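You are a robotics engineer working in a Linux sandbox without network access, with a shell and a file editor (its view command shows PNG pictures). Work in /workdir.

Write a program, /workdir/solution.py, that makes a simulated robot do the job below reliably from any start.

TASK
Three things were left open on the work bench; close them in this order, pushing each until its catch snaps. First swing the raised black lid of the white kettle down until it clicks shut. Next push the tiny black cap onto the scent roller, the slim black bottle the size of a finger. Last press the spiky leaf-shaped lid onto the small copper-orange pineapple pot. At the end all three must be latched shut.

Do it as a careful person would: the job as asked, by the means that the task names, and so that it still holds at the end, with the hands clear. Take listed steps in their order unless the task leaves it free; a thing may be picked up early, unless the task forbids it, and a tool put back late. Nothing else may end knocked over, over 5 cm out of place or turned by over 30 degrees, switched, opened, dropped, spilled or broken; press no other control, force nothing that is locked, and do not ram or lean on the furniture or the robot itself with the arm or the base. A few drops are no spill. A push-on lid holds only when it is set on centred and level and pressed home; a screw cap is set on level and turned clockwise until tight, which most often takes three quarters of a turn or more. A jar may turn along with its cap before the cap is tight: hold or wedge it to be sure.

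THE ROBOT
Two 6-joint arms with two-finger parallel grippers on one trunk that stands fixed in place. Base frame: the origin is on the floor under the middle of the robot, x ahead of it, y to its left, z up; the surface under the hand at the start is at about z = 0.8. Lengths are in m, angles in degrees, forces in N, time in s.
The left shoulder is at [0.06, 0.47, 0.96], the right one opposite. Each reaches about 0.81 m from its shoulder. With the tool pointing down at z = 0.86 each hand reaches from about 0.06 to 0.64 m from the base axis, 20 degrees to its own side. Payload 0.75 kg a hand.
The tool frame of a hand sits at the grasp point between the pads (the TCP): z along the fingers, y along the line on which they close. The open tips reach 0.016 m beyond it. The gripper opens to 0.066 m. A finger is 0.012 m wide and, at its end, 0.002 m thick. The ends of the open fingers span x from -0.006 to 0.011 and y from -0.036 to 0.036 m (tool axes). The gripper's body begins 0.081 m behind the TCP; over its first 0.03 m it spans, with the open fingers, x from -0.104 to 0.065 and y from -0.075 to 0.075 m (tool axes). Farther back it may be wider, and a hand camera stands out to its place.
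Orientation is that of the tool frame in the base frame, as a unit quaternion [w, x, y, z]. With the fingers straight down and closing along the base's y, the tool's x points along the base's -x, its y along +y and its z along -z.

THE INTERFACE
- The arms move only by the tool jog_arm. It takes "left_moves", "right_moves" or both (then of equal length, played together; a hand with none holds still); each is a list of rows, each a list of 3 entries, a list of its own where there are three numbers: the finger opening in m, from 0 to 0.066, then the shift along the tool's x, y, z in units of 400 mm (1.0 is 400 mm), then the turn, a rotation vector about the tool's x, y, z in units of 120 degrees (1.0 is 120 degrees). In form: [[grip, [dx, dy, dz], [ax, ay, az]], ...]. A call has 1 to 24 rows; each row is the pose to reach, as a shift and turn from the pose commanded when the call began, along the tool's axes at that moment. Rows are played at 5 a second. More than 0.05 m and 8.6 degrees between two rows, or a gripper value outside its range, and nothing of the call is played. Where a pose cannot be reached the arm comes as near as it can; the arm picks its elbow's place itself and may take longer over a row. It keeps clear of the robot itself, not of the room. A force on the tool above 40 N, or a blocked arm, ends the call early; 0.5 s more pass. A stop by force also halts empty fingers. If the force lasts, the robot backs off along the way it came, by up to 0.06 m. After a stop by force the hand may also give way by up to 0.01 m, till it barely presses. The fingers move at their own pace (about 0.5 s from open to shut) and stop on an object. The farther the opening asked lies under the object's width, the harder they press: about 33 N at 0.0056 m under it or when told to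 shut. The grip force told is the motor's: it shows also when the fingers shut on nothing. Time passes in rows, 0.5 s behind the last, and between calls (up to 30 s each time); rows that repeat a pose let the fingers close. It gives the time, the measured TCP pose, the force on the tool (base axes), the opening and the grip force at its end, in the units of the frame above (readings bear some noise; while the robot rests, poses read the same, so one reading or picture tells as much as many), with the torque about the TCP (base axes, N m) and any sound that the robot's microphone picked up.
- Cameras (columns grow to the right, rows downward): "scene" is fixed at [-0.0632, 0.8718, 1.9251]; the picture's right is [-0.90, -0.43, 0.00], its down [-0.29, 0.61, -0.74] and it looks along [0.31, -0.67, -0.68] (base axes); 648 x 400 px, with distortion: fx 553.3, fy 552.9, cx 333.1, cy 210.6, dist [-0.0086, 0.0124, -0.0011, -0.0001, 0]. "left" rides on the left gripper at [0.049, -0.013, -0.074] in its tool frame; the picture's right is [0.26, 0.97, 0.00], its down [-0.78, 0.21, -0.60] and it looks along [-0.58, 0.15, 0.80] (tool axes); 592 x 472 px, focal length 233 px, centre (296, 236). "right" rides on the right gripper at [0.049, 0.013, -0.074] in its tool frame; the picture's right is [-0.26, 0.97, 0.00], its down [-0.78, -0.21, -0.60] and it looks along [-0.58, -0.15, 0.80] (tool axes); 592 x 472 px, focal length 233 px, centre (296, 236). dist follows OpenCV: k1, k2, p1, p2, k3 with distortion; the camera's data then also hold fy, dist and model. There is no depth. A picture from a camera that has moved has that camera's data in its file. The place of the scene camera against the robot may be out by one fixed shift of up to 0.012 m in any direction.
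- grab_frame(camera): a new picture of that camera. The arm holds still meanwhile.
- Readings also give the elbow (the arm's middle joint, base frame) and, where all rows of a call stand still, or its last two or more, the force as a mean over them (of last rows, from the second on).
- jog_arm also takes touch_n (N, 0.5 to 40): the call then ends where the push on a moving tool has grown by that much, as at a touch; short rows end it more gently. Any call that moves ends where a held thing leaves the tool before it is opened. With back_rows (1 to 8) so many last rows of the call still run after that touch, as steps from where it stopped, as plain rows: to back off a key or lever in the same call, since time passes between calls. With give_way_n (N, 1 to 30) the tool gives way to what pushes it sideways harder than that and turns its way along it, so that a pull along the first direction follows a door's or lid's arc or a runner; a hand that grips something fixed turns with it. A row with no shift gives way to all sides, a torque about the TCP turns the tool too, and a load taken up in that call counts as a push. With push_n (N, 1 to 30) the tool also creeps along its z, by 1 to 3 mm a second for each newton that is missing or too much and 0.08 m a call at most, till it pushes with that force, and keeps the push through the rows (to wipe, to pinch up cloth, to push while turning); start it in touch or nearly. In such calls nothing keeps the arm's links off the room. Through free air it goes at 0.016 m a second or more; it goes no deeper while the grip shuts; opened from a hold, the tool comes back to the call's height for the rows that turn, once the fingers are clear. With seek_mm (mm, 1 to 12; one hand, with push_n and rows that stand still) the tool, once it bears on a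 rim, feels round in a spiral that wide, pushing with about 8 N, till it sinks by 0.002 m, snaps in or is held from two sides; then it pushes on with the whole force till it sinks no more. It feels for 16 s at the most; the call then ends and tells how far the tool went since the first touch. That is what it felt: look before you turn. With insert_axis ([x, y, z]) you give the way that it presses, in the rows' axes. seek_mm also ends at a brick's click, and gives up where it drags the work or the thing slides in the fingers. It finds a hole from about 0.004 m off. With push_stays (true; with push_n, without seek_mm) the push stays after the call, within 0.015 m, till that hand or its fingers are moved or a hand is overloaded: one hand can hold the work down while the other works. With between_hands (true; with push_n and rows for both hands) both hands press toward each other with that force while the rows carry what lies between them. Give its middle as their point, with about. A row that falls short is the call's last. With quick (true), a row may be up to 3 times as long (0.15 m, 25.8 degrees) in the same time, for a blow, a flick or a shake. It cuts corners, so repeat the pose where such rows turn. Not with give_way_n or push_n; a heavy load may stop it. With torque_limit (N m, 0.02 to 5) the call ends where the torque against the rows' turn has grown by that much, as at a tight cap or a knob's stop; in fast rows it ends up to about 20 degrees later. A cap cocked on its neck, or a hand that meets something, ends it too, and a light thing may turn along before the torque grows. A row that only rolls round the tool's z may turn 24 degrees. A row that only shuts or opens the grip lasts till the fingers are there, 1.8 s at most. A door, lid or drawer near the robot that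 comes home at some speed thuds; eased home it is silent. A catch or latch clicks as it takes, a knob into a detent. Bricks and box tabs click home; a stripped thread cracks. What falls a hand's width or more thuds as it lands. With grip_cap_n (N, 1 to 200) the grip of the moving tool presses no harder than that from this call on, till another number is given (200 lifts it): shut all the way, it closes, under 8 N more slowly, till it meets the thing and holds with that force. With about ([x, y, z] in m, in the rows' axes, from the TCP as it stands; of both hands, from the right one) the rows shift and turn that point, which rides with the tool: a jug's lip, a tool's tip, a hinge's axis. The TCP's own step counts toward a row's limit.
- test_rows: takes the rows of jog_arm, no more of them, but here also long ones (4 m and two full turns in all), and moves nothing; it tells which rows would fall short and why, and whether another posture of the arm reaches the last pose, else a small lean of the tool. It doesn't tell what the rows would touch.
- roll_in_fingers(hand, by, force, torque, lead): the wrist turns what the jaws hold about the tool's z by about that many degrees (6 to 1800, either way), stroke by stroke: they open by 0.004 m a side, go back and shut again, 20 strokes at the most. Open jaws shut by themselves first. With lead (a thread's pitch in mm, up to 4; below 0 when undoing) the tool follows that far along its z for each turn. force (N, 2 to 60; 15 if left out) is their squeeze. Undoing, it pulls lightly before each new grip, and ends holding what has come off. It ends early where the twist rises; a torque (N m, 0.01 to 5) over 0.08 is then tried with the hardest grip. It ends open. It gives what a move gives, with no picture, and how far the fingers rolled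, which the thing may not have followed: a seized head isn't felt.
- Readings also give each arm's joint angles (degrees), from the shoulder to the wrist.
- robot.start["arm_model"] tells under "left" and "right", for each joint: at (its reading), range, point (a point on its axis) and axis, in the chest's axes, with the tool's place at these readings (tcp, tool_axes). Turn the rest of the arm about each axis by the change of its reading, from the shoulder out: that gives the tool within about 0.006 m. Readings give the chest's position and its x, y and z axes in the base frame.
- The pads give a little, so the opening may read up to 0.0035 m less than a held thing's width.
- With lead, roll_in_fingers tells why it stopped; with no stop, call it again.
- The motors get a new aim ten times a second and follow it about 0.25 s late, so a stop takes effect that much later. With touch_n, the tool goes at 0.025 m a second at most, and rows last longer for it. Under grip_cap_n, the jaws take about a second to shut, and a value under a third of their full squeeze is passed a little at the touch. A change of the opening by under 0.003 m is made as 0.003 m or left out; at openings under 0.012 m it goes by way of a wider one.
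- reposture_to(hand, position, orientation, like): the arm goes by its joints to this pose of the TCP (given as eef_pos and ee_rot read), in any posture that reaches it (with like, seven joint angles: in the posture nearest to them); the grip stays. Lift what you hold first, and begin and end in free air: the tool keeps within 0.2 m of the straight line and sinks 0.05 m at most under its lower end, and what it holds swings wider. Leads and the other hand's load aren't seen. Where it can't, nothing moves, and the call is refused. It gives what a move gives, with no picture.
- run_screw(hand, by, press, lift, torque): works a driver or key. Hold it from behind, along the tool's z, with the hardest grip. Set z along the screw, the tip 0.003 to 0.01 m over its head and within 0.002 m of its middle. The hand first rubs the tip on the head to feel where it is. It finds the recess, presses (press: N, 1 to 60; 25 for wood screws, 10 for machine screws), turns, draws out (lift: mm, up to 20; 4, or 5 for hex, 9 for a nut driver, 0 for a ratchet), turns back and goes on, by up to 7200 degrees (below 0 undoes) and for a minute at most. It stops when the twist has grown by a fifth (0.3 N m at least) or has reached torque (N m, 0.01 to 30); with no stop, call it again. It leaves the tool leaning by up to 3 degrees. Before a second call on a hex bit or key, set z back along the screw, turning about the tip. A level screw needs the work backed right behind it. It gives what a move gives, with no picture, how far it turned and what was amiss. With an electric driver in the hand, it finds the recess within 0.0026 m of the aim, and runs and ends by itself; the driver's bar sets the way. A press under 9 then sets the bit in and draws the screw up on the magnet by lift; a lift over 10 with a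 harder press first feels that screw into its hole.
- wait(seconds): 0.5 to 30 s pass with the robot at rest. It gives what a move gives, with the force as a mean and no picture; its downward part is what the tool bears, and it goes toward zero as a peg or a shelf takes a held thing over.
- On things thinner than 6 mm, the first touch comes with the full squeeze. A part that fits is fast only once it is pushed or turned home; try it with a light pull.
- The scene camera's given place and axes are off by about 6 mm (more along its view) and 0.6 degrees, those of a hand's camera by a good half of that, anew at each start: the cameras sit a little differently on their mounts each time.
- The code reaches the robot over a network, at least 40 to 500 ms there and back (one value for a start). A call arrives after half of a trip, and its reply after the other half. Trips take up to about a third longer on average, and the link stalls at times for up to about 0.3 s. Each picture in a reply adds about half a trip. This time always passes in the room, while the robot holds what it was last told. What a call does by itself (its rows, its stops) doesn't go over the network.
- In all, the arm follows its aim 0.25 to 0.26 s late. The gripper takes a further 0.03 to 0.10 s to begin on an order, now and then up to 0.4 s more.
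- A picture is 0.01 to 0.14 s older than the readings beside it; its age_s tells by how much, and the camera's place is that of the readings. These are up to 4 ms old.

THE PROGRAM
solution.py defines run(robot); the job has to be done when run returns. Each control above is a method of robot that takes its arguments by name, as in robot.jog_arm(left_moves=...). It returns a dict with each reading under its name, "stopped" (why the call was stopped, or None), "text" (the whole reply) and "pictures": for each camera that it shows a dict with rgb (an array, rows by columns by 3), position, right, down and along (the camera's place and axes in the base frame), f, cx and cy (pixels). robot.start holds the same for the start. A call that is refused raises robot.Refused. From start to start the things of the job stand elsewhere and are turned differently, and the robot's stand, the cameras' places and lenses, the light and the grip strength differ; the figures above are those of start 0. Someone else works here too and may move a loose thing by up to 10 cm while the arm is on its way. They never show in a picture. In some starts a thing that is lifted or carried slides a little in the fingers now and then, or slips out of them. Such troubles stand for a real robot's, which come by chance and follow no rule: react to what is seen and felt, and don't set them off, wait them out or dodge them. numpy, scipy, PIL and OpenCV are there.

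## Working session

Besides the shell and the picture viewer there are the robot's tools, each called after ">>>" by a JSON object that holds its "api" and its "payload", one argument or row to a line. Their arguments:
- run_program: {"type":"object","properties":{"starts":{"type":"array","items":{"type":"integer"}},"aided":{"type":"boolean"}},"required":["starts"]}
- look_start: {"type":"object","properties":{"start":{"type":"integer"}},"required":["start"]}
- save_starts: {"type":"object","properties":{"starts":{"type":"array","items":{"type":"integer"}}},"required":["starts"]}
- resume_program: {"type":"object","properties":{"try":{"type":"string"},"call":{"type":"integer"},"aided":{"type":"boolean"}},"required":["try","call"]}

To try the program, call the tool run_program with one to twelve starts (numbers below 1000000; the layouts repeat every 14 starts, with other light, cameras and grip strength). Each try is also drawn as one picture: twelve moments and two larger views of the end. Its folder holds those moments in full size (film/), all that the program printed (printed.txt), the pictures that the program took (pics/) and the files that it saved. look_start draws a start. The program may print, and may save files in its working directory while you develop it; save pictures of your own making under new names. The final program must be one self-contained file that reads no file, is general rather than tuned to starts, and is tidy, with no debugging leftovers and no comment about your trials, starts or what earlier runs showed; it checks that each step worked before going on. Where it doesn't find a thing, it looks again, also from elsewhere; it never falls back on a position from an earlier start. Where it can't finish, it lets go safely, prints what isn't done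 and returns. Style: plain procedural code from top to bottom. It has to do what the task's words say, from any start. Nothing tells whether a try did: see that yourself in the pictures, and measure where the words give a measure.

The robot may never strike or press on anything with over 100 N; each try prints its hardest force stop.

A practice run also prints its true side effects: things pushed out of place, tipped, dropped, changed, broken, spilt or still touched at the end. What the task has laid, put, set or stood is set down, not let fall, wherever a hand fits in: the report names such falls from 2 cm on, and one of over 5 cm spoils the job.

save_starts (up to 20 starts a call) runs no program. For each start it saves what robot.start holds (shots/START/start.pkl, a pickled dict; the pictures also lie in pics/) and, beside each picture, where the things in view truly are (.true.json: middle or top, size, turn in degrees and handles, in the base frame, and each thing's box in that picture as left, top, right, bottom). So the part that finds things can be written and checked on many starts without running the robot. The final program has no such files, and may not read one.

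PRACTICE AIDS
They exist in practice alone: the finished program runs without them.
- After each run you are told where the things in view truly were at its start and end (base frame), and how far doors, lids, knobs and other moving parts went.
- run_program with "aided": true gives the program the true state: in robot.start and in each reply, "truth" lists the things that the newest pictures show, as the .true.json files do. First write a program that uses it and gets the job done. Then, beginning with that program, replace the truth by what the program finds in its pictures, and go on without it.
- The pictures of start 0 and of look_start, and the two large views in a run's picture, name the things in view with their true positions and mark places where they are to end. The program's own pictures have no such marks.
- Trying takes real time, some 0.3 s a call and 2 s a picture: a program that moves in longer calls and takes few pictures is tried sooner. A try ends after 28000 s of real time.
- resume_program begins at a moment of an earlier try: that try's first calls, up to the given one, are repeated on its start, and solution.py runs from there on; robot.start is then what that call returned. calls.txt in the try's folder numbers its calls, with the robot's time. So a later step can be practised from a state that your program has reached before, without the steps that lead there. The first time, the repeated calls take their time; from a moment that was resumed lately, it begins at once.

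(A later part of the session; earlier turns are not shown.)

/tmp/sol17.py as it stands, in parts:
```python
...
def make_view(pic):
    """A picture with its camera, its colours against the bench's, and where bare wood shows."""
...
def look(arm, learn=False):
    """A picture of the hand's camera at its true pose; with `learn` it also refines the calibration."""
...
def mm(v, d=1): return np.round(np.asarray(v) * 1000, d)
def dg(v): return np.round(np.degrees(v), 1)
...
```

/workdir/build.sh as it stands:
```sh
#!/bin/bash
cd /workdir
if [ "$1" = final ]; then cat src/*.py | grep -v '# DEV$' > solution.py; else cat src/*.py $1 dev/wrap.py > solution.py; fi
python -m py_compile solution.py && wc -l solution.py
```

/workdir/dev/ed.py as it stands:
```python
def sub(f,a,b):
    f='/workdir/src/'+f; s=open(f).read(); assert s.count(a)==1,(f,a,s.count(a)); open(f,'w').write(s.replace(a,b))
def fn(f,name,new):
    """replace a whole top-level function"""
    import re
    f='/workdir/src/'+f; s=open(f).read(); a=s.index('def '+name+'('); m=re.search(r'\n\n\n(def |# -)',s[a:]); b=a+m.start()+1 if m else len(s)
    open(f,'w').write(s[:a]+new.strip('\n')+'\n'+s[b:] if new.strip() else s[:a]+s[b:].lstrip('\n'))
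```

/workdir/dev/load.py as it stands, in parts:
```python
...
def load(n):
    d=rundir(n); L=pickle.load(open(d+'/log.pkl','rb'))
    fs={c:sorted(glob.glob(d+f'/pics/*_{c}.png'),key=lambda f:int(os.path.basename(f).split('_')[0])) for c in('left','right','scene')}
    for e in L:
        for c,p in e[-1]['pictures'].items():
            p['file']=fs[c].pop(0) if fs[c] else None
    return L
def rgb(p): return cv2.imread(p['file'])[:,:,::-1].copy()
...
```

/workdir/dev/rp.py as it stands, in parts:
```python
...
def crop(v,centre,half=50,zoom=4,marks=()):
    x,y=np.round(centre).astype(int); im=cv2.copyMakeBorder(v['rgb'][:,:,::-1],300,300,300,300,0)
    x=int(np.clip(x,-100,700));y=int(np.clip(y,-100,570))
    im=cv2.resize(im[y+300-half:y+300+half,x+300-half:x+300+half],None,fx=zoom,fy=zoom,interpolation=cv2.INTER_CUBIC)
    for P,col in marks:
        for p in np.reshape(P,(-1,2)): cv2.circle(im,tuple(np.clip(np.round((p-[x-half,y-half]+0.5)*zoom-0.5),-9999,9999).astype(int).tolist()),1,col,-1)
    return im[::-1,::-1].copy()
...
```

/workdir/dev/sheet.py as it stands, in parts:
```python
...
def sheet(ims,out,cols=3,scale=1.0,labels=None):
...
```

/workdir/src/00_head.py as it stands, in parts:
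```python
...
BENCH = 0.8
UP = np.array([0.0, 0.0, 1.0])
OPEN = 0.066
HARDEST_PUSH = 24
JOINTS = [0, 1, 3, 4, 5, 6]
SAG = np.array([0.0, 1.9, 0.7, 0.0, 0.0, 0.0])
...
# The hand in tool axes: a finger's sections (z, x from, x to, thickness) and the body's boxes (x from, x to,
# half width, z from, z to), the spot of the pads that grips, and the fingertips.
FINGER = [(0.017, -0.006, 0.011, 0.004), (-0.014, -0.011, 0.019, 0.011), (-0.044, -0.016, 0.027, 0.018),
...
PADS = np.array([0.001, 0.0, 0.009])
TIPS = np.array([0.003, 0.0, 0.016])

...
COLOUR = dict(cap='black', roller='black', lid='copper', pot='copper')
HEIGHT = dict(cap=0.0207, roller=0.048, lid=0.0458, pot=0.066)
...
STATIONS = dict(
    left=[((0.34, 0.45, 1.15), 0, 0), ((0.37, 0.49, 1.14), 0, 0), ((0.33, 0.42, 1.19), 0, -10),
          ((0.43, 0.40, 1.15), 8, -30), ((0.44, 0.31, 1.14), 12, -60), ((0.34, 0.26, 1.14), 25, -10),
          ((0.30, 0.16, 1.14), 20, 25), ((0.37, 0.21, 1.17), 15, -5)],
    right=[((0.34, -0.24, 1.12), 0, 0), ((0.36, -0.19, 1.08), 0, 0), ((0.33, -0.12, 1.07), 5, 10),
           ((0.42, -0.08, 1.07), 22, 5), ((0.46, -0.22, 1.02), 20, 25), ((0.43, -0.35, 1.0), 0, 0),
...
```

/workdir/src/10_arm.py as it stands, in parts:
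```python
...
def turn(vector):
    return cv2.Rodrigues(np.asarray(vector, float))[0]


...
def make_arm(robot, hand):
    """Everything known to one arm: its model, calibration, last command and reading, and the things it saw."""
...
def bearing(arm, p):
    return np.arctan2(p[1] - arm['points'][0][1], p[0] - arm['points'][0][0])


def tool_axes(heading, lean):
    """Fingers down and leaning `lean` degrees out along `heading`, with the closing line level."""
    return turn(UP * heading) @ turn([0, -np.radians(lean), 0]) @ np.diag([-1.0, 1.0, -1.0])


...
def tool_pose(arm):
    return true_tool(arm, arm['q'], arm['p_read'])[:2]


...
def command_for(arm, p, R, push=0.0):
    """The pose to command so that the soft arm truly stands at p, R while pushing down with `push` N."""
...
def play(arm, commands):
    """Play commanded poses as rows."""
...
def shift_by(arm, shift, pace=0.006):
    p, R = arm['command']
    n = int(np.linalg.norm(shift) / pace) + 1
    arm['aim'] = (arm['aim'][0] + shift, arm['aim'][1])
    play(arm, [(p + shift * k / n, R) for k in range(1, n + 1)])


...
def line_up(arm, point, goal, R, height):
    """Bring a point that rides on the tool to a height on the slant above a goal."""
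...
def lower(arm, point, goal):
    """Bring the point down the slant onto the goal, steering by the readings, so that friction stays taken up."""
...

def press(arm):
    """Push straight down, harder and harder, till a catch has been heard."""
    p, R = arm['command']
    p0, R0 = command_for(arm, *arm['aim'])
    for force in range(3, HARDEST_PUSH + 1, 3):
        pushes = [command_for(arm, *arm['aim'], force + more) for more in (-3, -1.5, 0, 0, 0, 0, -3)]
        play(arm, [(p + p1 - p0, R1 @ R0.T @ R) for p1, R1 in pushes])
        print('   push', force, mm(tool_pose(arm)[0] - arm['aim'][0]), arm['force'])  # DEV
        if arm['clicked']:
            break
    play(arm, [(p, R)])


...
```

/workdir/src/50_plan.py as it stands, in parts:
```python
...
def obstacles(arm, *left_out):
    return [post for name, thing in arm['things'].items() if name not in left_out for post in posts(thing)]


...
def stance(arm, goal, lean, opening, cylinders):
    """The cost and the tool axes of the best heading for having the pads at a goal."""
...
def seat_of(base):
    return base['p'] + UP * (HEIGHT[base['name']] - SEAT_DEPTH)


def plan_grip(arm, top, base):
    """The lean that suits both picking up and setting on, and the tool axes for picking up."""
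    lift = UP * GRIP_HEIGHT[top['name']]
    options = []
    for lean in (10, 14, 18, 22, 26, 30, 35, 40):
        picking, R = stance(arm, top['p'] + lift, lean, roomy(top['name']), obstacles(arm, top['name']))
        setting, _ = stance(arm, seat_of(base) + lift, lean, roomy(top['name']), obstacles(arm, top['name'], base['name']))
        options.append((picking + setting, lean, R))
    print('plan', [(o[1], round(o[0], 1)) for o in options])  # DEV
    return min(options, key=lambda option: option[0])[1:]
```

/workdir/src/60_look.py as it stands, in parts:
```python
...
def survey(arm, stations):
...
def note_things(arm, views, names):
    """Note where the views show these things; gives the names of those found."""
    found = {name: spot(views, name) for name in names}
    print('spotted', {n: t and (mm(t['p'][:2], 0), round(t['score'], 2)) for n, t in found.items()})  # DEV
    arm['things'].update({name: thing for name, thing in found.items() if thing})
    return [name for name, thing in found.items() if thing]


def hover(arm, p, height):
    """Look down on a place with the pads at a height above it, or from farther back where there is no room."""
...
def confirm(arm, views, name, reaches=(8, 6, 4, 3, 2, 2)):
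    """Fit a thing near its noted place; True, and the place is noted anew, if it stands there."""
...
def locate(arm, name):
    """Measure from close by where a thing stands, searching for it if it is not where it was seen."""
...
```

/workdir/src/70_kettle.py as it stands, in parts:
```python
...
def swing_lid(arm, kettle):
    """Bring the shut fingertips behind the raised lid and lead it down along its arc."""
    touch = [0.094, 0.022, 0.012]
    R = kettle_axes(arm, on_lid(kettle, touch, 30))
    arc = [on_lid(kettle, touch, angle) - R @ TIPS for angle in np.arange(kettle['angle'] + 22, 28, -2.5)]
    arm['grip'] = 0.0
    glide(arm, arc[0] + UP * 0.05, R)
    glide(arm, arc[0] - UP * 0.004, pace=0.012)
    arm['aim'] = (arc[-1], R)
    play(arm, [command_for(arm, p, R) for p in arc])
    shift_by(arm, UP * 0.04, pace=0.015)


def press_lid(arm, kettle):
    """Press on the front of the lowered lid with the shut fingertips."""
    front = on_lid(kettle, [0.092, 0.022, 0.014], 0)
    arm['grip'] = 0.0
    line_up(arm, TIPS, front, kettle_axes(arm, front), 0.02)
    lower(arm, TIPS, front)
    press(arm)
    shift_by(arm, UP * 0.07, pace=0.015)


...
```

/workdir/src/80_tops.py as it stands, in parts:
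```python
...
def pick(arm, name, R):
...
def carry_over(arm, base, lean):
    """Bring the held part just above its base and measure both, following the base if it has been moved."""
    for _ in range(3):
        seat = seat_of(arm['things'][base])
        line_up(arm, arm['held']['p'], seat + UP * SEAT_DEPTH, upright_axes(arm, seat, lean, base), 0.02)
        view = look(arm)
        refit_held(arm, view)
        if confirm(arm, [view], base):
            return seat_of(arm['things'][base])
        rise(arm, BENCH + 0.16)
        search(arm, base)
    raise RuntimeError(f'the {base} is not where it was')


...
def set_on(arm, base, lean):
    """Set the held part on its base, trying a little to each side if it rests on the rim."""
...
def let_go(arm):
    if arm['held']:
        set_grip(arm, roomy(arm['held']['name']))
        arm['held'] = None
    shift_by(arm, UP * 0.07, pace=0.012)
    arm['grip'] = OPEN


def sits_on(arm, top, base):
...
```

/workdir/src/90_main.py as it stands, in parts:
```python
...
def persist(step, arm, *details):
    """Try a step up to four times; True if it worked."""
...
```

```bash
cd /workdir; for s in 104 106; do echo == $s; awk '/plan/{n++} n>=1' runs/017_start$s/dev.txt | cut -c1-170 | head -$([ $s = 104 ] && echo 62 || echo 26); done
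```

```text
== 104
plan [(10, 0.7), (14, 0.2), (18, 0.0), (22, 0.2), (26, 1.1), (30, 3.5), (35, 7.7), (40, 12.6)]
  cap [ 411.7 -178.8] moved [-0.   0.3] [0.87]
   lower 5 [-0.5  0.4  0.1] [3.3 2.4 6.3]
  cap [ 412.3 -177.8] moved [0.5 1. ] [1.]
   held  [ 4.2 -0.2 24. ] change [-0.2 -0.   0.1] [ 0.  -0.4 -0. ] tilt 2.2 [0.74] [0.75] w 0.0128
  stance 0.0
   held  [ 4.  -0.2 23.9] change [-0.2 -0.  -0.1] [-0.  -0.3 -0. ] tilt 0.9 [0.72] [0.73] w 0.0128
  roller [ 417.2 -102.4] moved [-0.7  0.3] [0.78]
   lower 4 [0.8 0.3 0.6] [2.7 1.6 6.4]
   in [0.6 0.1 7.1] [2.7 1.6 6.4]
   in [0.6 0.1 5.2] [3.4 2.8 6.3]
   in [0.7 0.  3.4] [2.5 3.5 6.9]
   in [-0.   0.2  1.6] [3.5 2.7 6.2]
   push 3 [-0.4 -0.2 -0.7] [3.6 1.8 7.2]
   push 6 [-0.3 -0.3 -0.8] [-3.  -3.4  9.7]
   push 9 [-0.2 -0.8 -0.9] [ 2.5  1.8 17.2]
   push 12 [-3.4 -2.6 -6.1] [-7.4 -7.8 16. ]
   push 15 [ -4.7  -4.7 -11.2] [-0.7 -0.8 19.6]
   push 18 [ -5.1  -5.1 -11.3] [-4.9 -6.2 21.8]
   push 21 [ -5.9  -5.5 -11.5] [-0.5 -1.9 27.5]
  !! 93 122.5 {'stopped': 'stopped in row 5 (right hand): the force on the tool passed its limit at 40 N (the readings are from after the stop); the commanded pose is now
Mishap: the arm was stopped
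  stance 0.0
   lower 5 [-0.6  0.6 -0.3] [4.2 2.6 7.1]
  sits [-2.4 -2.2 -0. ] [0.26]
spotted {'roller': (array([ 416., -104.]), 0.74)}
spotted {'roller': (array([ 416., -104.]), 0.84)}
  roller [ 415.9 -103.8] moved [-0.2  0.2] [0.71]
calibration [-0.1  0.1 -3.5 -1.8 -5.3  0.3 -0.1 -0.3] [ 0.5 -1.3  1.4] 22
spotted {'cap': None}
calibration [-0.2  0.1 -3.5 -1.8 -5.3  0.3 -0.1 -0.2] [ 0.5 -1.3  1.6] 28
spotted {'cap': (array([ 424., -168.]), 0.63)}
spotted {'cap': (array([ 424., -168.]), 0.69)}
spotted {'cap': (array([ 423., -168.]), 0.7)}
  cap [ 422.1 -169. ] moved [-1.  -0.6] [0.52]
plan [(10, 0.7), (14, 0.2), (18, 0.0), (22, 0.2), (26, 0.9), (30, 3.0), (35, 7.7), (40, 12.5)]
  cap [ 422.2 -169.1] moved [ 0.1 -0.1] [0.46]
Mishap: the cap is not where it was
  sits [-1.8 -1.3 -0. ] [0.27]
spotted {'roller': (array([ 416., -104.]), 0.75)}
spotted {'roller': (array([ 416., -104.]), 0.85)}
  roller [ 415.7 -103.9] moved [-0.2  0.2] [0.72]
spotted {'cap': (array([ 423., -168.]), 0.68)}
spotted {'cap': (array([ 423., -169.]), 0.7)}
  cap [ 421.9 -169. ] moved [-1.1 -0.4] [0.52]
plan [(10, 0.7), (14, 0.2), (18, 0.0), (22, 0.2), (26, 0.9), (30, 3.0), (35, 7.7), (40, 12.6)]
  cap [ 422. -169.] moved [ 0.2 -0. ] [0.51]
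   lower 5 [-0.7  0.4 -0.8] [4.5 2.1 6.1]
  cap [ 421.9 -168.6] moved [-0.2  0.4] [0.36]
Mishap: the cap is not between the fingers
  sits [-2.  -1.4 -0. ] [0.27]
spotted {'roller': (array([ 416., -104.]), 0.74)}
spotted {'roller': (array([ 416., -104.]), 0.85)}
  roller [ 415.7 -103.9] moved [-0.   0.3] [0.72]
spotted {'cap': (array([ 423., -168.]), 0.67)}
spotted {'cap': (array([ 423., -169.]), 0.7)}
  cap [ 421.8 -169. ] moved [-0.9 -0.5] [0.5]
spotted {'cap': (array([ 424., -169.]), 0.6)}
spotted {'cap': (array([ 423., -168.]), 0.67)}
spotted {'cap': (array([ 423., -169.]), 0.71)}
  cap [ 421.9 -169.2] moved [-1.  -0.6] [0.52]
plan [(10, 0.7), (14, 0.2), (18, 0.0), (22, 0.2), (26, 0.9), (30, 3.0), (35, 7.7), (40, 12.6)]
== 106
plan [(10, 0.7), (14, 0.2), (18, 0.0), (22, 0.4), (26, 1.9), (30, 4.7), (35, 8.3), (40, 13.2)]
  cap [ 395.6 -230.3] moved [-0.2  0.1] [1.]
   lower 5 [-0.2  0.3 -0.1] [3.3 1.1 6.5]
  cap [ 395.3 -229.2] moved [-0.2  1.1] [0.97]
   held  [ 5.7  1.2 23.4] change [-0.2 -0.1 -0.1] [ 0.  -0.3 -0. ] tilt 2.1 [0.66] [0.66] w 0.0126
  stance 0.0
   held  [ 5.7  1.1 23.8] change [-0.  -0.   0.4] [ 0.  -0.4  0. ] tilt 1.3 [0.72] [0.74] w 0.0126
  roller [ 477.8 -194.5] moved [-1.3  0.1] [0.83]
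   lower 5 [-0.5 -0.1 -0.8] [3.  2.  5.9]
   in [-0.7 -0.3  5.7] [3.  2.  5.9]
   in [-0.8 -0.4  4.4] [1.8 1.3 6.5]
   in [-1.3 -0.2  2.5] [3.  1.5 6.7]
   push 3 [-0.9  0.  -1.5] [ 1.4 -0.3  6. ]
   push 6 [-1.4 -0.1 -1.9] [-1.9 -2.8  8.8]
   push 9 [-2.2 -0.8 -2.3] [ 1.6  0.5 15. ]
   push 12 [-4.3 -1.9 -7. ] [ 4.5  2.2 16.5]
   push 15 [ -6.6  -3.2 -11.7] [-3.7 -1.9 17.4]
   push 18 [ -7.3  -2.2 -12.2] [ 4.4  3.1 25.4]
   push 21 [-15.8  -9.6 -27.8] [-3.7 -4.1 17.7]
   push 24 [-25.3 -16.  -50.9] [-12.9  -8.6   3.1]
  sits [-2.2 -0.  -0. ] [0.31]
Mishap: the catch did not take
  sits [-2.8 -0.3 -0. ] [0.36]
spotted {'roller': None}
spotted {'roller': None}
calibration [-0.3  0.7 -4.3  2.1  0.   0.3 -0.3 -0.2] [ 1.   0.9 -7.4] 25
```

```bash
cd /workdir; for d in runs/01[567]*; do echo -n "${d#runs/} "; awk '/plan/{n++} n==1' $d/dev.txt | grep push | sed 's/   push//; s/\] \[.* \([-0-9.]*\) *\]/] f\1/' | tr -s ' ' | tr '\n' ' '; echo; done
```

```text
015_start0  3 [-0.3 0.6 -1.8] f5.6  6 [-0.6 0.8 -1.8] f11.1  9 [-1.7 0. -3.2] f14.7 
015_start10  3 [0.8 2. 1.4] f8.6  6 [0.2 2.2 1.2] f10.9  9 [-0. 1.1 0.1] f17.3 
015_start11  3 [-0.6 -0. -1.7] f3.7  6 [-0.6 -0.3 -1.9] f10.9  9 [-1.5 -0.6 -2.6] f12.6 
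015_start12  3 [-0.7 -1. -2. ] f2.8  6 [-0.8 -0.8 -2.1] f10.4  9 [-1.2 -1.5 -3.2] f13.1 
015_start2  3 [-0.2 0.6 -0.7] f2.7  6 [-0.4 0.3 -0.9] f10.5  9 [-0.8 -0. -1.7] f 
015_start3  3 [-1.2 -0.1 -1.5] f5.5  6 [-1.1 0.1 -1.7] f12.1  9 [-1.5 -0.2 -2. ] f  12 [-2.9 -1. -3.3] f15.1 
015_start4  3 [-0.4 0.3 0.3] f4.5  6 [-0.3 0.8 0. ] f12.5  9 [-0.6 0.6 -0.1] f13.4  12 [-1.3 0. -0.9] f16.3 
015_start7  3 [-0.4 -0.6 -1. ] f3.4  6 [-0.4 -0.6 -1.1] f10.1  9 [-0.9 -0.6 -1.3] f10.5  12 [-2.6 -1.5 -2.9] f16.8 
015_start8  3 [ 0.6 0.6 -1.9] f7.2  6 [-0.4 0.3 -2.7] f10.7 
016_start14  3 [ 0. -0.1 -3.9] f5.5  6 [-0.1 -0.6 -4. ] f8.4  9 [-1.3 -1.3 -4.1] f11.7  12 [-2.3 -2.4 -5.6] f16.2 
016_start15  3 [-1.1 -0. -1.3] f3.6  6 [-1.7 -1.4 -2.5] f 
016_start16  3 [-0.7 1.2 -0.9] f7.1  6 [-0.7 0.6 -1.3] f10.6  9 [-0.8 -0.3 -1.9] f14.6 
016_start17  3 [ 0.2 0.4 -1.9] f4.5  6 [-0. 0.5 -2.2] f7.9  9 [ 0. 0.1 -3.2] f10.9 
016_start18  3 [-0.1 0.2 -1.8] f  6 [-0.9 -0.5 -2.9] f 
016_start19  3 [-0.3 0.8 -1.4] f5.5  6 [-0.2 0.5 -1.5] f10.4  9 [-0.1 0.1 -1.5] f13.2  12 [-1.1 -0.7 -2.4] f19.7 
016_start20  3 [-0.4 0.2 -0.5] f  6 [-0.9 -0.2 -1.5] f8.4 
016_start21  3 [-0.3 -0.1 -2. ] f5.2  6 [-0.8 -0.1 -1.7] f8.9  9 [-1.8 -0.4 -2.6] f 
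016_start22  3 [ 0.5 0.4 -0.7] f5.1  6 [ 0. 0.4 -0.9] f9.1  9 [-0.7 -0.3 -2.2] f13.9 
016_start23  3 [-1.2 -0.2 -1. ] f3.8  6 [-1.4 -0.7 -2.1] f10.7 
016_start24  3 [0.9 1.1 0.2] f5.9  6 [0.4 0.7 0.2] f  9 [0.3 0.6 0.1] f14.7  12 [-0.5 0.1 -1.2] f18.5 
016_start27  3 [ 0.1 0.7 -0.1] f5.4  6 [-0.9 0.2 -0.8] f8.5 
017_start100  3 [0.3 0.4 0.6] f7.2  6 [ 0. -0. -0.5] f9.1 
017_start101  3 [-0.5 0.5 -0.6] f5.6  6 [-1. 0.6 -0.8] f8.9  9 [-2. 0.1 -1.9] f11.1 
017_start102  3 [-0.4 -0.4 -1. ] f4.1  6 [-0.4 -0.1 -1.3] f10.7  9 [-0.7 -0.5 -2.3] f11.6 
017_start103  3 [ 0. -0.1 -1.7] f6.4  6 [ 0. -0.3 -2. ] f10.7  9 [ 0. -0.8 -2.7] f13.2 
017_start104  3 [-0.4 -0.2 -0.7] f7.2  6 [-0.3 -0.3 -0.8] f9.7  9 [-0.2 -0.8 -0.9] f17.2  12 [-3.4 -2.6 -6.1] f  15 [ -4.7 -4.7 -11.2] f19.6  18 [ -5.1 -5.1 -11.3] f21.8  21 [ -5.9 -5.5 -11.5] f27.5 
017_start105  3 [-1.1 0.5 -0. ] f5.6  6 [-0.8 0.2 -0.2] f8.4  9 [-1.1 0.1 -0.4] f14.8  12 [-2.4 -0.8 -2. ] f17.7 
017_start106  3 [-0.9 0. -1.5] f  6 [-1.4 -0.1 -1.9] f8.8  9 [-2.2 -0.8 -2.3] f  12 [-4.3 -1.9 -7. ] f16.5  15 [ -6.6 -3.2 -11.7] f17.4  18 [ -7.3 -2.2 -12.2] f25.4  21 [-15.8 -9.6 -27.8] f17.7  24 [-25.3 -16. -50.9] f3.1 
017_start107  3 [-0.8 0.2 -1.7] f2.7  6 [-1. 0.5 -1.9] f8.9  9 [-1.2 0.1 -1.8] f12.9  12 [-1.7 -0.6 -2.9] f16.6 
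017_start108  3 [0.4 0.8 0.5] f  6 [-0.1 0.2 -0.2] f7.3 
017_start109  3 [-0.1 0.2 -0.1] f3.7  6 [-0.2 -0. -0.2] f10.6  9 [-1.3 -1. -0.8] f11.1 
017_start110  3 [-0.2 0. -2.2] f4.1  6 [ 0. -0.3 -2.4] f7.8  9 [-0.1 -1. -3.5] f10.5 
017_start111  3 [-0.7 0.1 -1.9] f1.6  6 [-0.8 0. -2. ] f7.9  9 [-1. -0.2 -2.1] f14.1  12 [-2.1 -0.7 -3.5] f17.5 
```

```bash
cd /workdir/dev; export OMP_NUM_THREADS=1; ls ../runs/017_start104/film ../runs/017_start106/film | tr '\n' ' '; python - <<'E'
from rp import *
ims=[]
for st in (104,106):
    L=load((17,st))
    for i in range(70,104):
        n,kw,r=L[i]
        if n=='grab_frame':
            p=r['pictures']['right']; v=make_view(dict(p,rgb=rgb(p)))
            if i>=76 and len(ims)<(3 if st==104 else 6): ims.append(np.uint8(255*(crop(v,(296,250),75,3)/255.)**0.6)); print('pic',len(ims)-1,st,i)
        elif 85<=i<=96: print(st,i,r['t'],r['right_eef_pos'],r['right_gripper_width'],r['right_gripper_force'],r['right_ft_force'])
sheet(ims,'../v/a.png',3,1)
E
```

```text
../runs/017_start104/film: 00_0s.png 01_20s.png 02_40s.png 03_59s.png 04_79s.png 05_97s.png 06_115s.png 07_137s.png 08_165s.png 09_196s.png 10_232s.png 11_261s.png  ../runs/017_start106/film: 00_0s.png 01_19s.png 02_38s.png 03_65s.png 04_83s.png 05_100s.png 06_118s.png 07_141s.png 08_167s.png 09_209s.png 10_248s.png 11_281s.png pic 0 104 78
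104 85 106.9 [0.4042, -0.1034, 0.8681] 0.0128 27.3 [3.5, 2.7, 6.2]
104 86 108.9 [0.4044, -0.1033, 0.8675] 0.0128 27.1 [3.6, 1.8, 7.2]
104 87 110.9 [0.4045, -0.1035, 0.8673] 0.0128 27.1 [-3.0, -3.4, 9.7]
104 88 112.9 [0.4046, -0.1039, 0.8672] 0.0128 27.0 [2.5, 1.8, 17.2]
104 89 115.0 [0.4013, -0.1057, 0.8621] 0.0124 27.2 [-7.4, -7.8, 16.0]
104 90 117.0 [0.4, -0.1078, 0.8571] 0.0124 26.9 [-0.7, -0.8, 19.6]
104 91 119.0 [0.3996, -0.1082, 0.857] 0.0124 27.0 [-4.9, -6.2, 21.8]
104 92 121.0 [0.3987, -0.1086, 0.8568] 0.0124 26.9 [-0.5, -1.9, 27.5]
104 93 122.5 [0.3982, -0.1081, 0.8569] 0.0128 26.7 [1.6, 2.1, 1.7]
pic 1 104 94
104 95 124.3 [0.3963, -0.111, 0.914] 0.0124 27.2 [-1.0, -0.6, -9.6]
104 96 125.8 [0.3994, -0.1742, 0.9242] 0.0124 27.3 [14.1, 13.2, -0.6]
pic 2 106 78
106 85 103.8 [0.4796, -0.1841, 0.8743] 0.0126 26.5 [3.0, 1.5, 6.7]
106 86 105.8 [0.4793, -0.1839, 0.8723] 0.0126 26.0 [1.4, -0.3, 6.0]
106 87 107.8 [0.4787, -0.184, 0.8719] 0.0126 26.0 [-1.9, -2.8, 8.8]
106 88 109.8 [0.4779, -0.1846, 0.8715] 0.0125 26.0 [1.6, 0.5, 15.0]
106 89 111.8 [0.4758, -0.1856, 0.8666] 0.0125 25.9 [4.5, 2.2, 16.5]
106 90 113.8 [0.4736, -0.1868, 0.8617] 0.0126 26.0 [-3.7, -1.9, 17.4]
106 91 115.8 [0.4729, -0.1859, 0.8613] 0.0126 26.0 [4.4, 3.1, 25.4]
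106 92 118.0 [0.4645, -0.193, 0.845] 0.0126 25.7 [-3.7, -4.1, 17.7]
106 93 120.0 [0.4552, -0.1992, 0.8212] 0.0126 25.8 [-12.9, -8.6, 3.1]
106 94 121.0 [0.4719, -0.1877, 0.849] 0.0126 26.6 [0.2, -0.1, -7.9]
106 95 122.6 [0.4734, -0.1873, 0.8507] 0.0337 0.0 [0.8, 0.4, -8.4]
106 96 124.4 [0.4755, -0.186, 0.9186] 0.0337 0.1 [0.4, -1.0, -10.0]
pic 3 106 98
pic 4 106 100
pic 5 106 101
```

View /workdir/v/a.png

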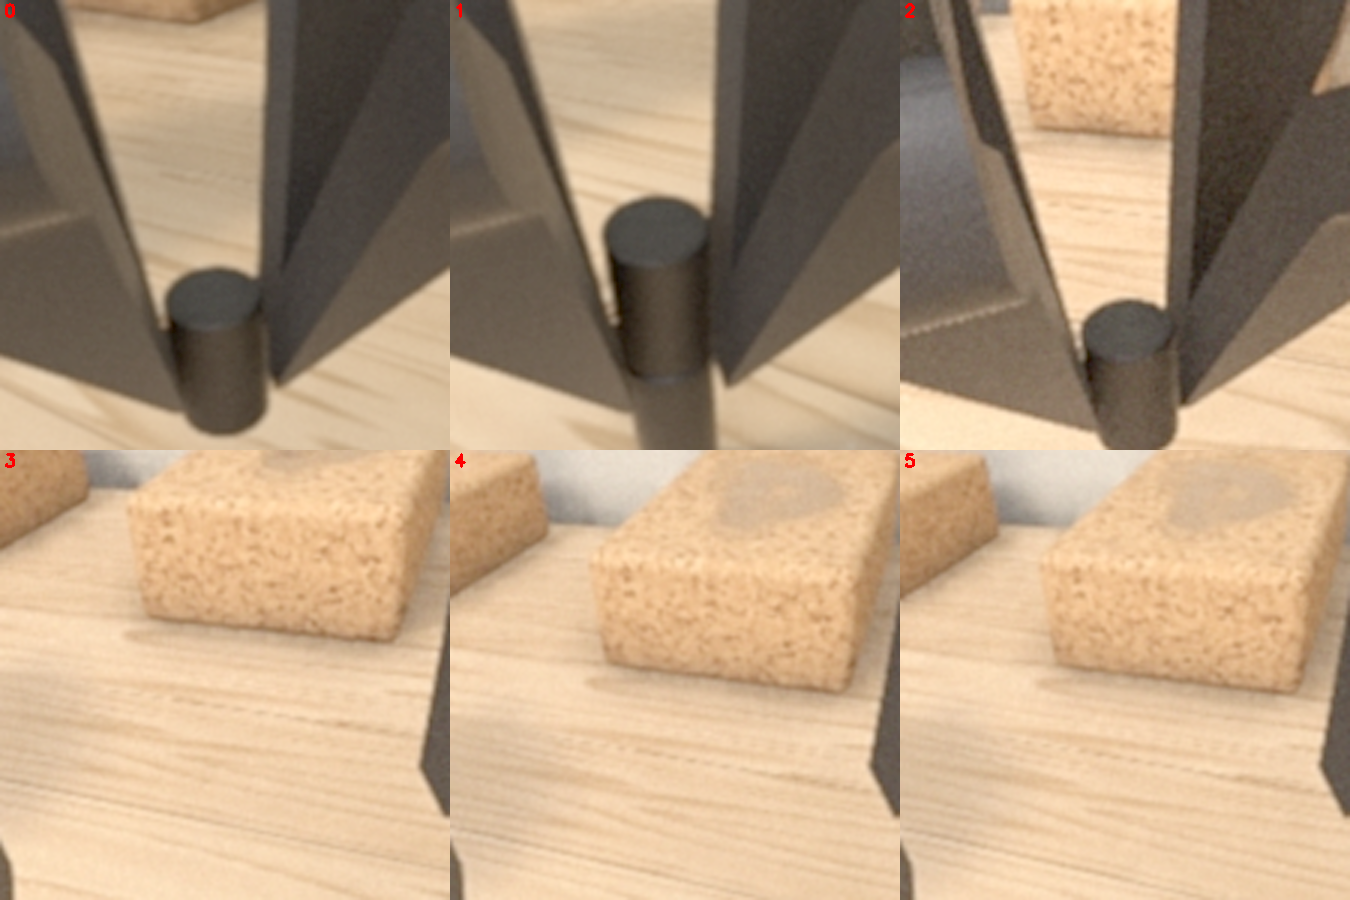

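```bash
cd /workdir; cat > dev/e10.py <<'E'
def run(robot):
    arm = make_arm(robot, 'right')
    note_things(arm, survey(arm, STATIONS['right'][:2] + STATIONS['right'][4:]), COLOUR)
    spot_ = np.array([0.35, -0.31, BENCH])
    for h in (0.16, 0.115, 0.08): hover(arm, spot_, h)
    arm['grip'] = 0.0
    for lean in (-25, -12, 0, 10, 20, 30, 38):
        R = tool_axes(bearing(arm, spot_), lean)
        line_up(arm, TIPS, spot_ + UP * 0.006, R, 0.02); look(arm, learn=True)
        lower(arm, TIPS, spot_ + UP * 0.006)
        zs = []
        for k in range(8):
            shift_by(arm, -UP * 0.0015); zs.append(tool_pose(arm)[0][2] - BENCH)
        Rt = tool_pose(arm)[1]
        print('XX', lean, dg(np.arcsin(-Rt[2, 0])), mm(zs), arm['width'])
        shift_by(arm, UP * 0.07, 0.015)
    print('done')
E
./build.sh dev/e10.py
```

```text
1245 solution.py
```

>>> {"api": "run_program", "payload": {
  "starts": [104,2],
  "aided": true
}}

```text
start 104: the program crashed; ended at 94 s after 98 calls; force stops 1, the hardest at 48 N; side effects: none; picture: runs/018_start104/film.png
truly, at the start (base frame, m): kettle lid middle [0.397, 0.129, 1.056], turned to 81.9 degrees (shut 0.0, open 82.0); scent roller middle [0.404, -0.094, 0.824], turned -80.0 degrees; pineapple pot middle [0.54, -0.266, 0.833], turned -36.0 degrees; roller cap middle [0.4, -0.17, 0.81], turned 0.0 degrees; pineapple lid middle [0.47, -0.39, 0.823], turned 0.0 degrees; kettle switch middle [0.395, 0.227, 0.822], turned to -0.0 degrees (shut 0.0, open 14.0)
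truly, at the end (base frame, m): kettle lid middle [0.397, 0.129, 1.056], turned to 81.9 degrees (shut 0.0, open 82.0); scent roller middle [0.404, -0.094, 0.824], turned -80.0 degrees; pineapple pot middle [0.54, -0.266, 0.833], turned -36.0 degrees; roller cap middle [0.4, -0.17, 0.81], turned 0.0 degrees; pineapple lid middle [0.47, -0.39, 0.823], turned 0.0 degrees; hold timer middle [0.525, -0.545, 0.829], turned -90.0 degrees; sponge middle [0.625, -0.525, 0.816]; kettle switch middle [0.395, 0.227, 0.822], turned to -0.0 degrees (shut 0.0, open 14.0); kettle middle [0.419, 0.13, 0.898], turned -180.0 degrees
truly, parts that move: kettle lid turns from 0 (shut) to 82 (open) degrees: 81.9 at the start, 81.9 to 81.9 on the way, 81.9 at the end; kettle switch turns from 0 (shut) to 14 (open) degrees: -0 at the start, -0 to -0 on the way, -0 at the end; add key slides from 0 (shut) to 2 (open) mm: -0 at the start, -0 to -0 on the way, -0 at the end; start key slides from 0 (shut) to 2 (open) mm: -0 at the start, -0 to -0 on the way, -0 at the end; clear key slides from 0 (shut) to 2 (open) mm: -0 at the start, -0 to -0 on the way, -0 at the end; mat spray trigger turns from 0 (shut) to 20 (open) degrees: -0 at the start, -0 to -0 on the way, -0 at the end
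  !! 98 94.1 {'stopped': 'stopped in row 1 (right hand): the force on the tool passed its limit at 48 N (the readings are from after the stop); the co
Traceback (most recent call last):
  File "solution.py", line 1242, in run
    with contextlib.redirect_stdout(out): _run(Spy(robot))
                                          ~~~~^^^^^^^^^^^^
  File "solution.py", line 1210, in run
    shift_by(arm, -UP * 0.0015); zs.append(tool_pose(arm)[0][2] - BENCH)
    ~~~~~~~~^^^^^^^^^^^^^^^^^^^
  File "solution.py", line 225, in shift_by
    play(arm, [(p + shift * k / n, R) for k in range(1, n + 1)])
    ~~~~^^^^^^^^^^^^^^^^^^^^^^^^^^^^^^^^^^^^^^^^^^^^^^^^^^^^^^^^
  File "solution.py", line 207, in play
    raise RuntimeError('the arm was stopped')
RuntimeError: the arm was stopped

start 2: the program crashed; ended at 115 s after 114 calls; force stops 1, the hardest at 42 N; side effects: none; picture: runs/018_start2/film.png
truly, at the start (base frame, m): kettle lid middle [0.397, 0.129, 1.056], turned to 81.9 degrees (shut 0.0, open 82.0); scent roller middle [0.341, -0.113, 0.824], turned 92.0 degrees; pineapple pot middle [0.564, -0.354, 0.833], turned 173.0 degrees; roller cap middle [0.4, -0.17, 0.81], turned 0.0 degrees; pineapple lid middle [0.47, -0.39, 0.823], turned 0.0 degrees; kettle switch middle [0.395, 0.227, 0.822], turned to -0.0 degrees (shut 0.0, open 14.0)
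truly, at the end (base frame, m): kettle lid middle [0.397, 0.129, 1.056], turned to 81.9 degrees (shut 0.0, open 82.0); scent roller middle [0.341, -0.113, 0.824], turned 92.0 degrees; pineapple pot middle [0.564, -0.354, 0.833], turned 173.0 degrees; pineapple lid middle [0.47, -0.39, 0.823], turned 0.0 degrees; roller cap middle [0.4, -0.17, 0.81], turned 0.0 degrees; add key middle [0.531, -0.505, 0.859], slid to -0.0 (shut 0.0, open 0.002); hold timer middle [0.525, -0.545, 0.829], turned -90.0 degrees; start key middle [0.531, -0.545, 0.859], slid to -0.0 (shut 0.0, open 0.002); clear key middle [0.531, -0.585, 0.859], slid to -0.0 (shut 0.0, open 0.002); sponge middle [0.625, -0.525, 0.816]; kettle switch middle [0.395, 0.227, 0.822], turned to -0.0 degrees (shut 0.0, open 14.0); mat spray trigger middle [0.71, -0.519, 0.98], turned to -0.0 degrees (shut 0.0, open 20.0)
truly, parts that move: kettle lid turns from 0 (shut) to 82 (open) degrees: 81.9 at the start, 81.9 to 81.9 on the way, 81.9 at the end; kettle switch turns from 0 (shut) to 14 (open) degrees: -0 at the start, -0 to -0 on the way, -0 at the end; add key slides from 0 (shut) to 2 (open) mm: -0 at the start, -0 to -0 on the way, -0 at the end; start key slides from 0 (shut) to 2 (open) mm: -0 at the start, -0 to -0 on the way, -0 at the end; mat spray trigger turns from 0 (shut) to 20 (open) degrees: -0 at the start, -0 to -0 on the way, -0 at the end; clear key slides from 0 (shut) to 2 (open) mm: -0 at the start, -0 to -0 on the way, -0 at the end
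  !! 114 115.3 {'stopped': 'stopped in row 1 (right hand): the force on the tool passed its limit at 42 N (the readings are from after the stop); the 
Traceback (most recent call last):
  File "solution.py", line 1242, in run
    with contextlib.redirect_stdout(out): _run(Spy(robot))
                                          ~~~~^^^^^^^^^^^^
  File "solution.py", line 1210, in run
    shift_by(arm, -UP * 0.0015); zs.append(tool_pose(arm)[0][2] - BENCH)
    ~~~~~~~~^^^^^^^^^^^^^^^^^^^
  File "solution.py", line 225, in shift_by
    play(arm, [(p + shift * k / n, R) for k in range(1, n + 1)])
    ~~~~^^^^^^^^^^^^^^^^^^^^^^^^^^^^^^^^^^^^^^^^^^^^^^^^^^^^^^^^
  File "solution.py", line 207, in play
    raise RuntimeError('the arm was stopped')
RuntimeError: the arm was stopped
```

```bash
cd /workdir; grep -h XX runs/018*/dev.txt; cd dev; python - <<'E'
from rp import *
for d in sorted(glob.glob('../runs/01[567]_*')):
    L=pickle.load(open(d+'/log.pkl','rb')); g=max(e[2].get('right_gripper_force',0) for e in L)
    t=open(d+'/dev.txt').read().split('plan')[1]; print(round(g),[l.split()[1] for l in t.split('\n') if '   push' in l][-1],end=' | ')
E
```

```text
XX -25 -24.2 [17.6 16.1 16.1 16.  16.  16.  16.  16. ] 0.0
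XX -12 -11.3 [19.5 17.7 16.7 16.6 16.5 16.5 16.5 16.5] 0.0
XX 0 1.1 [19.6 18.2 17.2 16.2 16.3 16.2 16.2 16.2] 0.0
XX 10 11.1 [20.6 19.2 17.4 17.4 17.3 17.3 17.2 17.2] 0.0
XX -25 -24.4 [19.  17.5 15.9 15.1 15.  15.  15.  15. ] 0.0
XX -12 -11.6 [19.1 18.1 16.7 15.5 15.5 15.4 15.4 15.4] 0.0
XX 0 0.9 [20.4 18.  17.  15.3 15.3 15.2 15.2 15.2] 0.0
XX 10 10.9 [20.4 19.3 17.  16.8 16.7 16.6 16.6 16.5] 0.0
XX 20 21.3 [20.1 18.6 17.8 17.7 17.6 17.5 17.5 17.4] 0.0
34 9 | 30 9 | 25 9 | 34 9 | 32 9 | 34 12 | 29 12 | 34 12 | 23 6 | 34 12 | 34 6 | 34 9 | 32 9 | 34 6 | 34 12 | 28 6 | 34 9 | 33 9 | 29 6 | 30 12 | 34 6 | 33 6 | 22 9 | 34 9 | 24 9 | 28 21 | 24 12 | 27 24 | 28 12 | 34 6 | 33 9 | 34 9 | 26 12 | 
```

```bash
cd /workdir/dev; python - <<'E'
from ed import *
sub('00_head.py',"TIPS = np.array([0.003, 0.0, 0.016])","TIPS = np.array([0.009, 0.0, 0.016])")
sub('00_head.py',"and the fingertips.","and the edge of the fingertips that presses.")
sub('00_head.py',"HARDEST_PUSH = 24\n","")
fn('10_arm.py','press','''
def press(arm, most, give):
    """Push down harder and harder, up to `most` N, till a catch is heard or the tool has given way by `give`."""
    p, R = arm['command']
    p0, R0 = command_for(arm, *arm['aim'])
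    start = tool_pose(arm)[0]
    for force in range(3, most + 1, 3):
        if arm['clicked'] or np.linalg.norm(tool_pose(arm)[0] - start) > give:
            break
        pushes = [command_for(arm, *arm['aim'], force + more) for more in (-3, -1.5, 0, 0, 0, 0, -3)]
        play(arm, [(p + p1 - p0, R1 @ R0.T @ R) for p1, R1 in pushes])
        print('   push', force, mm((tool_pose(arm)[0] - start) @ turn(UP * bearing(arm, p))), arm['force'][2])  # DEV
    play(arm, [(p, R)])
''')
sub('70_kettle.py',"touch = [0.094,","touch = [0.0915,")
sub('70_kettle.py',"[0.092, 0.022, 0.014]","[0.088, 0.022, 0.0115]")
sub('70_kettle.py',"    press(arm)\n","    press(arm, 24, 0.02)\n")
fn('80_tops.py','put_on','''
def press_home(arm, top, base):
    """Press a part that sits loosely on its base from above, with the shut fingertips."""
    crown = UP * (HEIGHT[top] + 0.0005)
    point = arm['things'][top]['p'] + crown
    R = min((stance(arm, point, lean, 0.0, obstacles(arm, top, base)) for lean in LEANS), key=lambda option: option[0])[1]
    arm['grip'] = 0.0
    line_up(arm, TIPS, point, R, 0.02)
    if not confirm(arm, [look(arm)], top):
        raise RuntimeError(f'the {top} is not where it was')
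    lower(arm, TIPS, arm['things'][top]['p'] + crown)
    look(arm)  # DEV
    press(arm, 24, 0.007)
    let_go(arm)


def put_on(arm, top, base):
    if not (top in arm['touched'] and sits_on(arm, top, base)):
        locate(arm, base)
        lean, R = plan_grip(arm, locate(arm, top), arm['things'][base])
        pick(arm, top, R)
        set_on(arm, base, lean)
        press(arm, GRIPPED, 0.0045)
        let_go(arm)
        if not sits_on(arm, top, base):
            raise RuntimeError(f'the {top} is not on the {base}')
    if not arm['clicked']:
        press_home(arm, top, base)
        if not (arm['clicked'] and sits_on(arm, top, base)):
            raise RuntimeError('the catch did not take')
''')
sub('80_tops.py',"""    seat = seat_of(arm['things'][base])
    views = [hover""","""    seat = seat_of(arm['things'][base]) + UP * (0.0 if arm['clicked'] else 0.001)
    views = [hover""")
sub('50_plan.py',"for lean in (10, 14, 18, 22, 26, 30, 35, 40):","for lean in LEANS:")
sub('00_head.py',"OPEN = 0.066\n","OPEN = 0.066\nLEANS = (10, 14, 18, 22, 26, 30, 35, 40)\n")
E
cat > e11.py <<'E'
GRIPPED = 0
def run(robot):
    arm = make_arm(robot, 'right')
    note_things(arm, survey(arm, STATIONS['right'][:2] + STATIONS['right'][4:]), COLOUR)
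    print(persist(put_on, arm, 'cap', 'roller'), persist(put_on, arm, 'lid', 'pot'))
E
cat > tp.sh <<'E'
#!/bin/bash
cd /workdir
for d in runs/$1_start*; do echo "== ${d#runs/}"; awk '/sits/{on=1} /plan/{on=0} on' $d/dev.txt | grep -e push -e lower -e '!!' -e Mishap -e 'T .*scent' -e 'T .*pot' -e sits| sed -e "s/.*'heard': '\(.*\)'}/\1/" -e 's/ *T [0-9]* [a-z]* [a-z]* \[.*\] /t/' -e 's/sits.*\] \[\(.*\)/s[\1\n/' -e 's/lower [0-9]* \(\[[^]]*\]\).*/L\1/' -e 's/push//' -e 's/!!.*stopped.*at \([0-9]* N\).*/STOP \1/'| awk '{printf "%s ", $0} /^$/{print ""}' | tr -s ' '; done
E
chmod +x tp.sh; cd ..; ./build.sh dev/e11.py
```

```text
1251 solution.py
```

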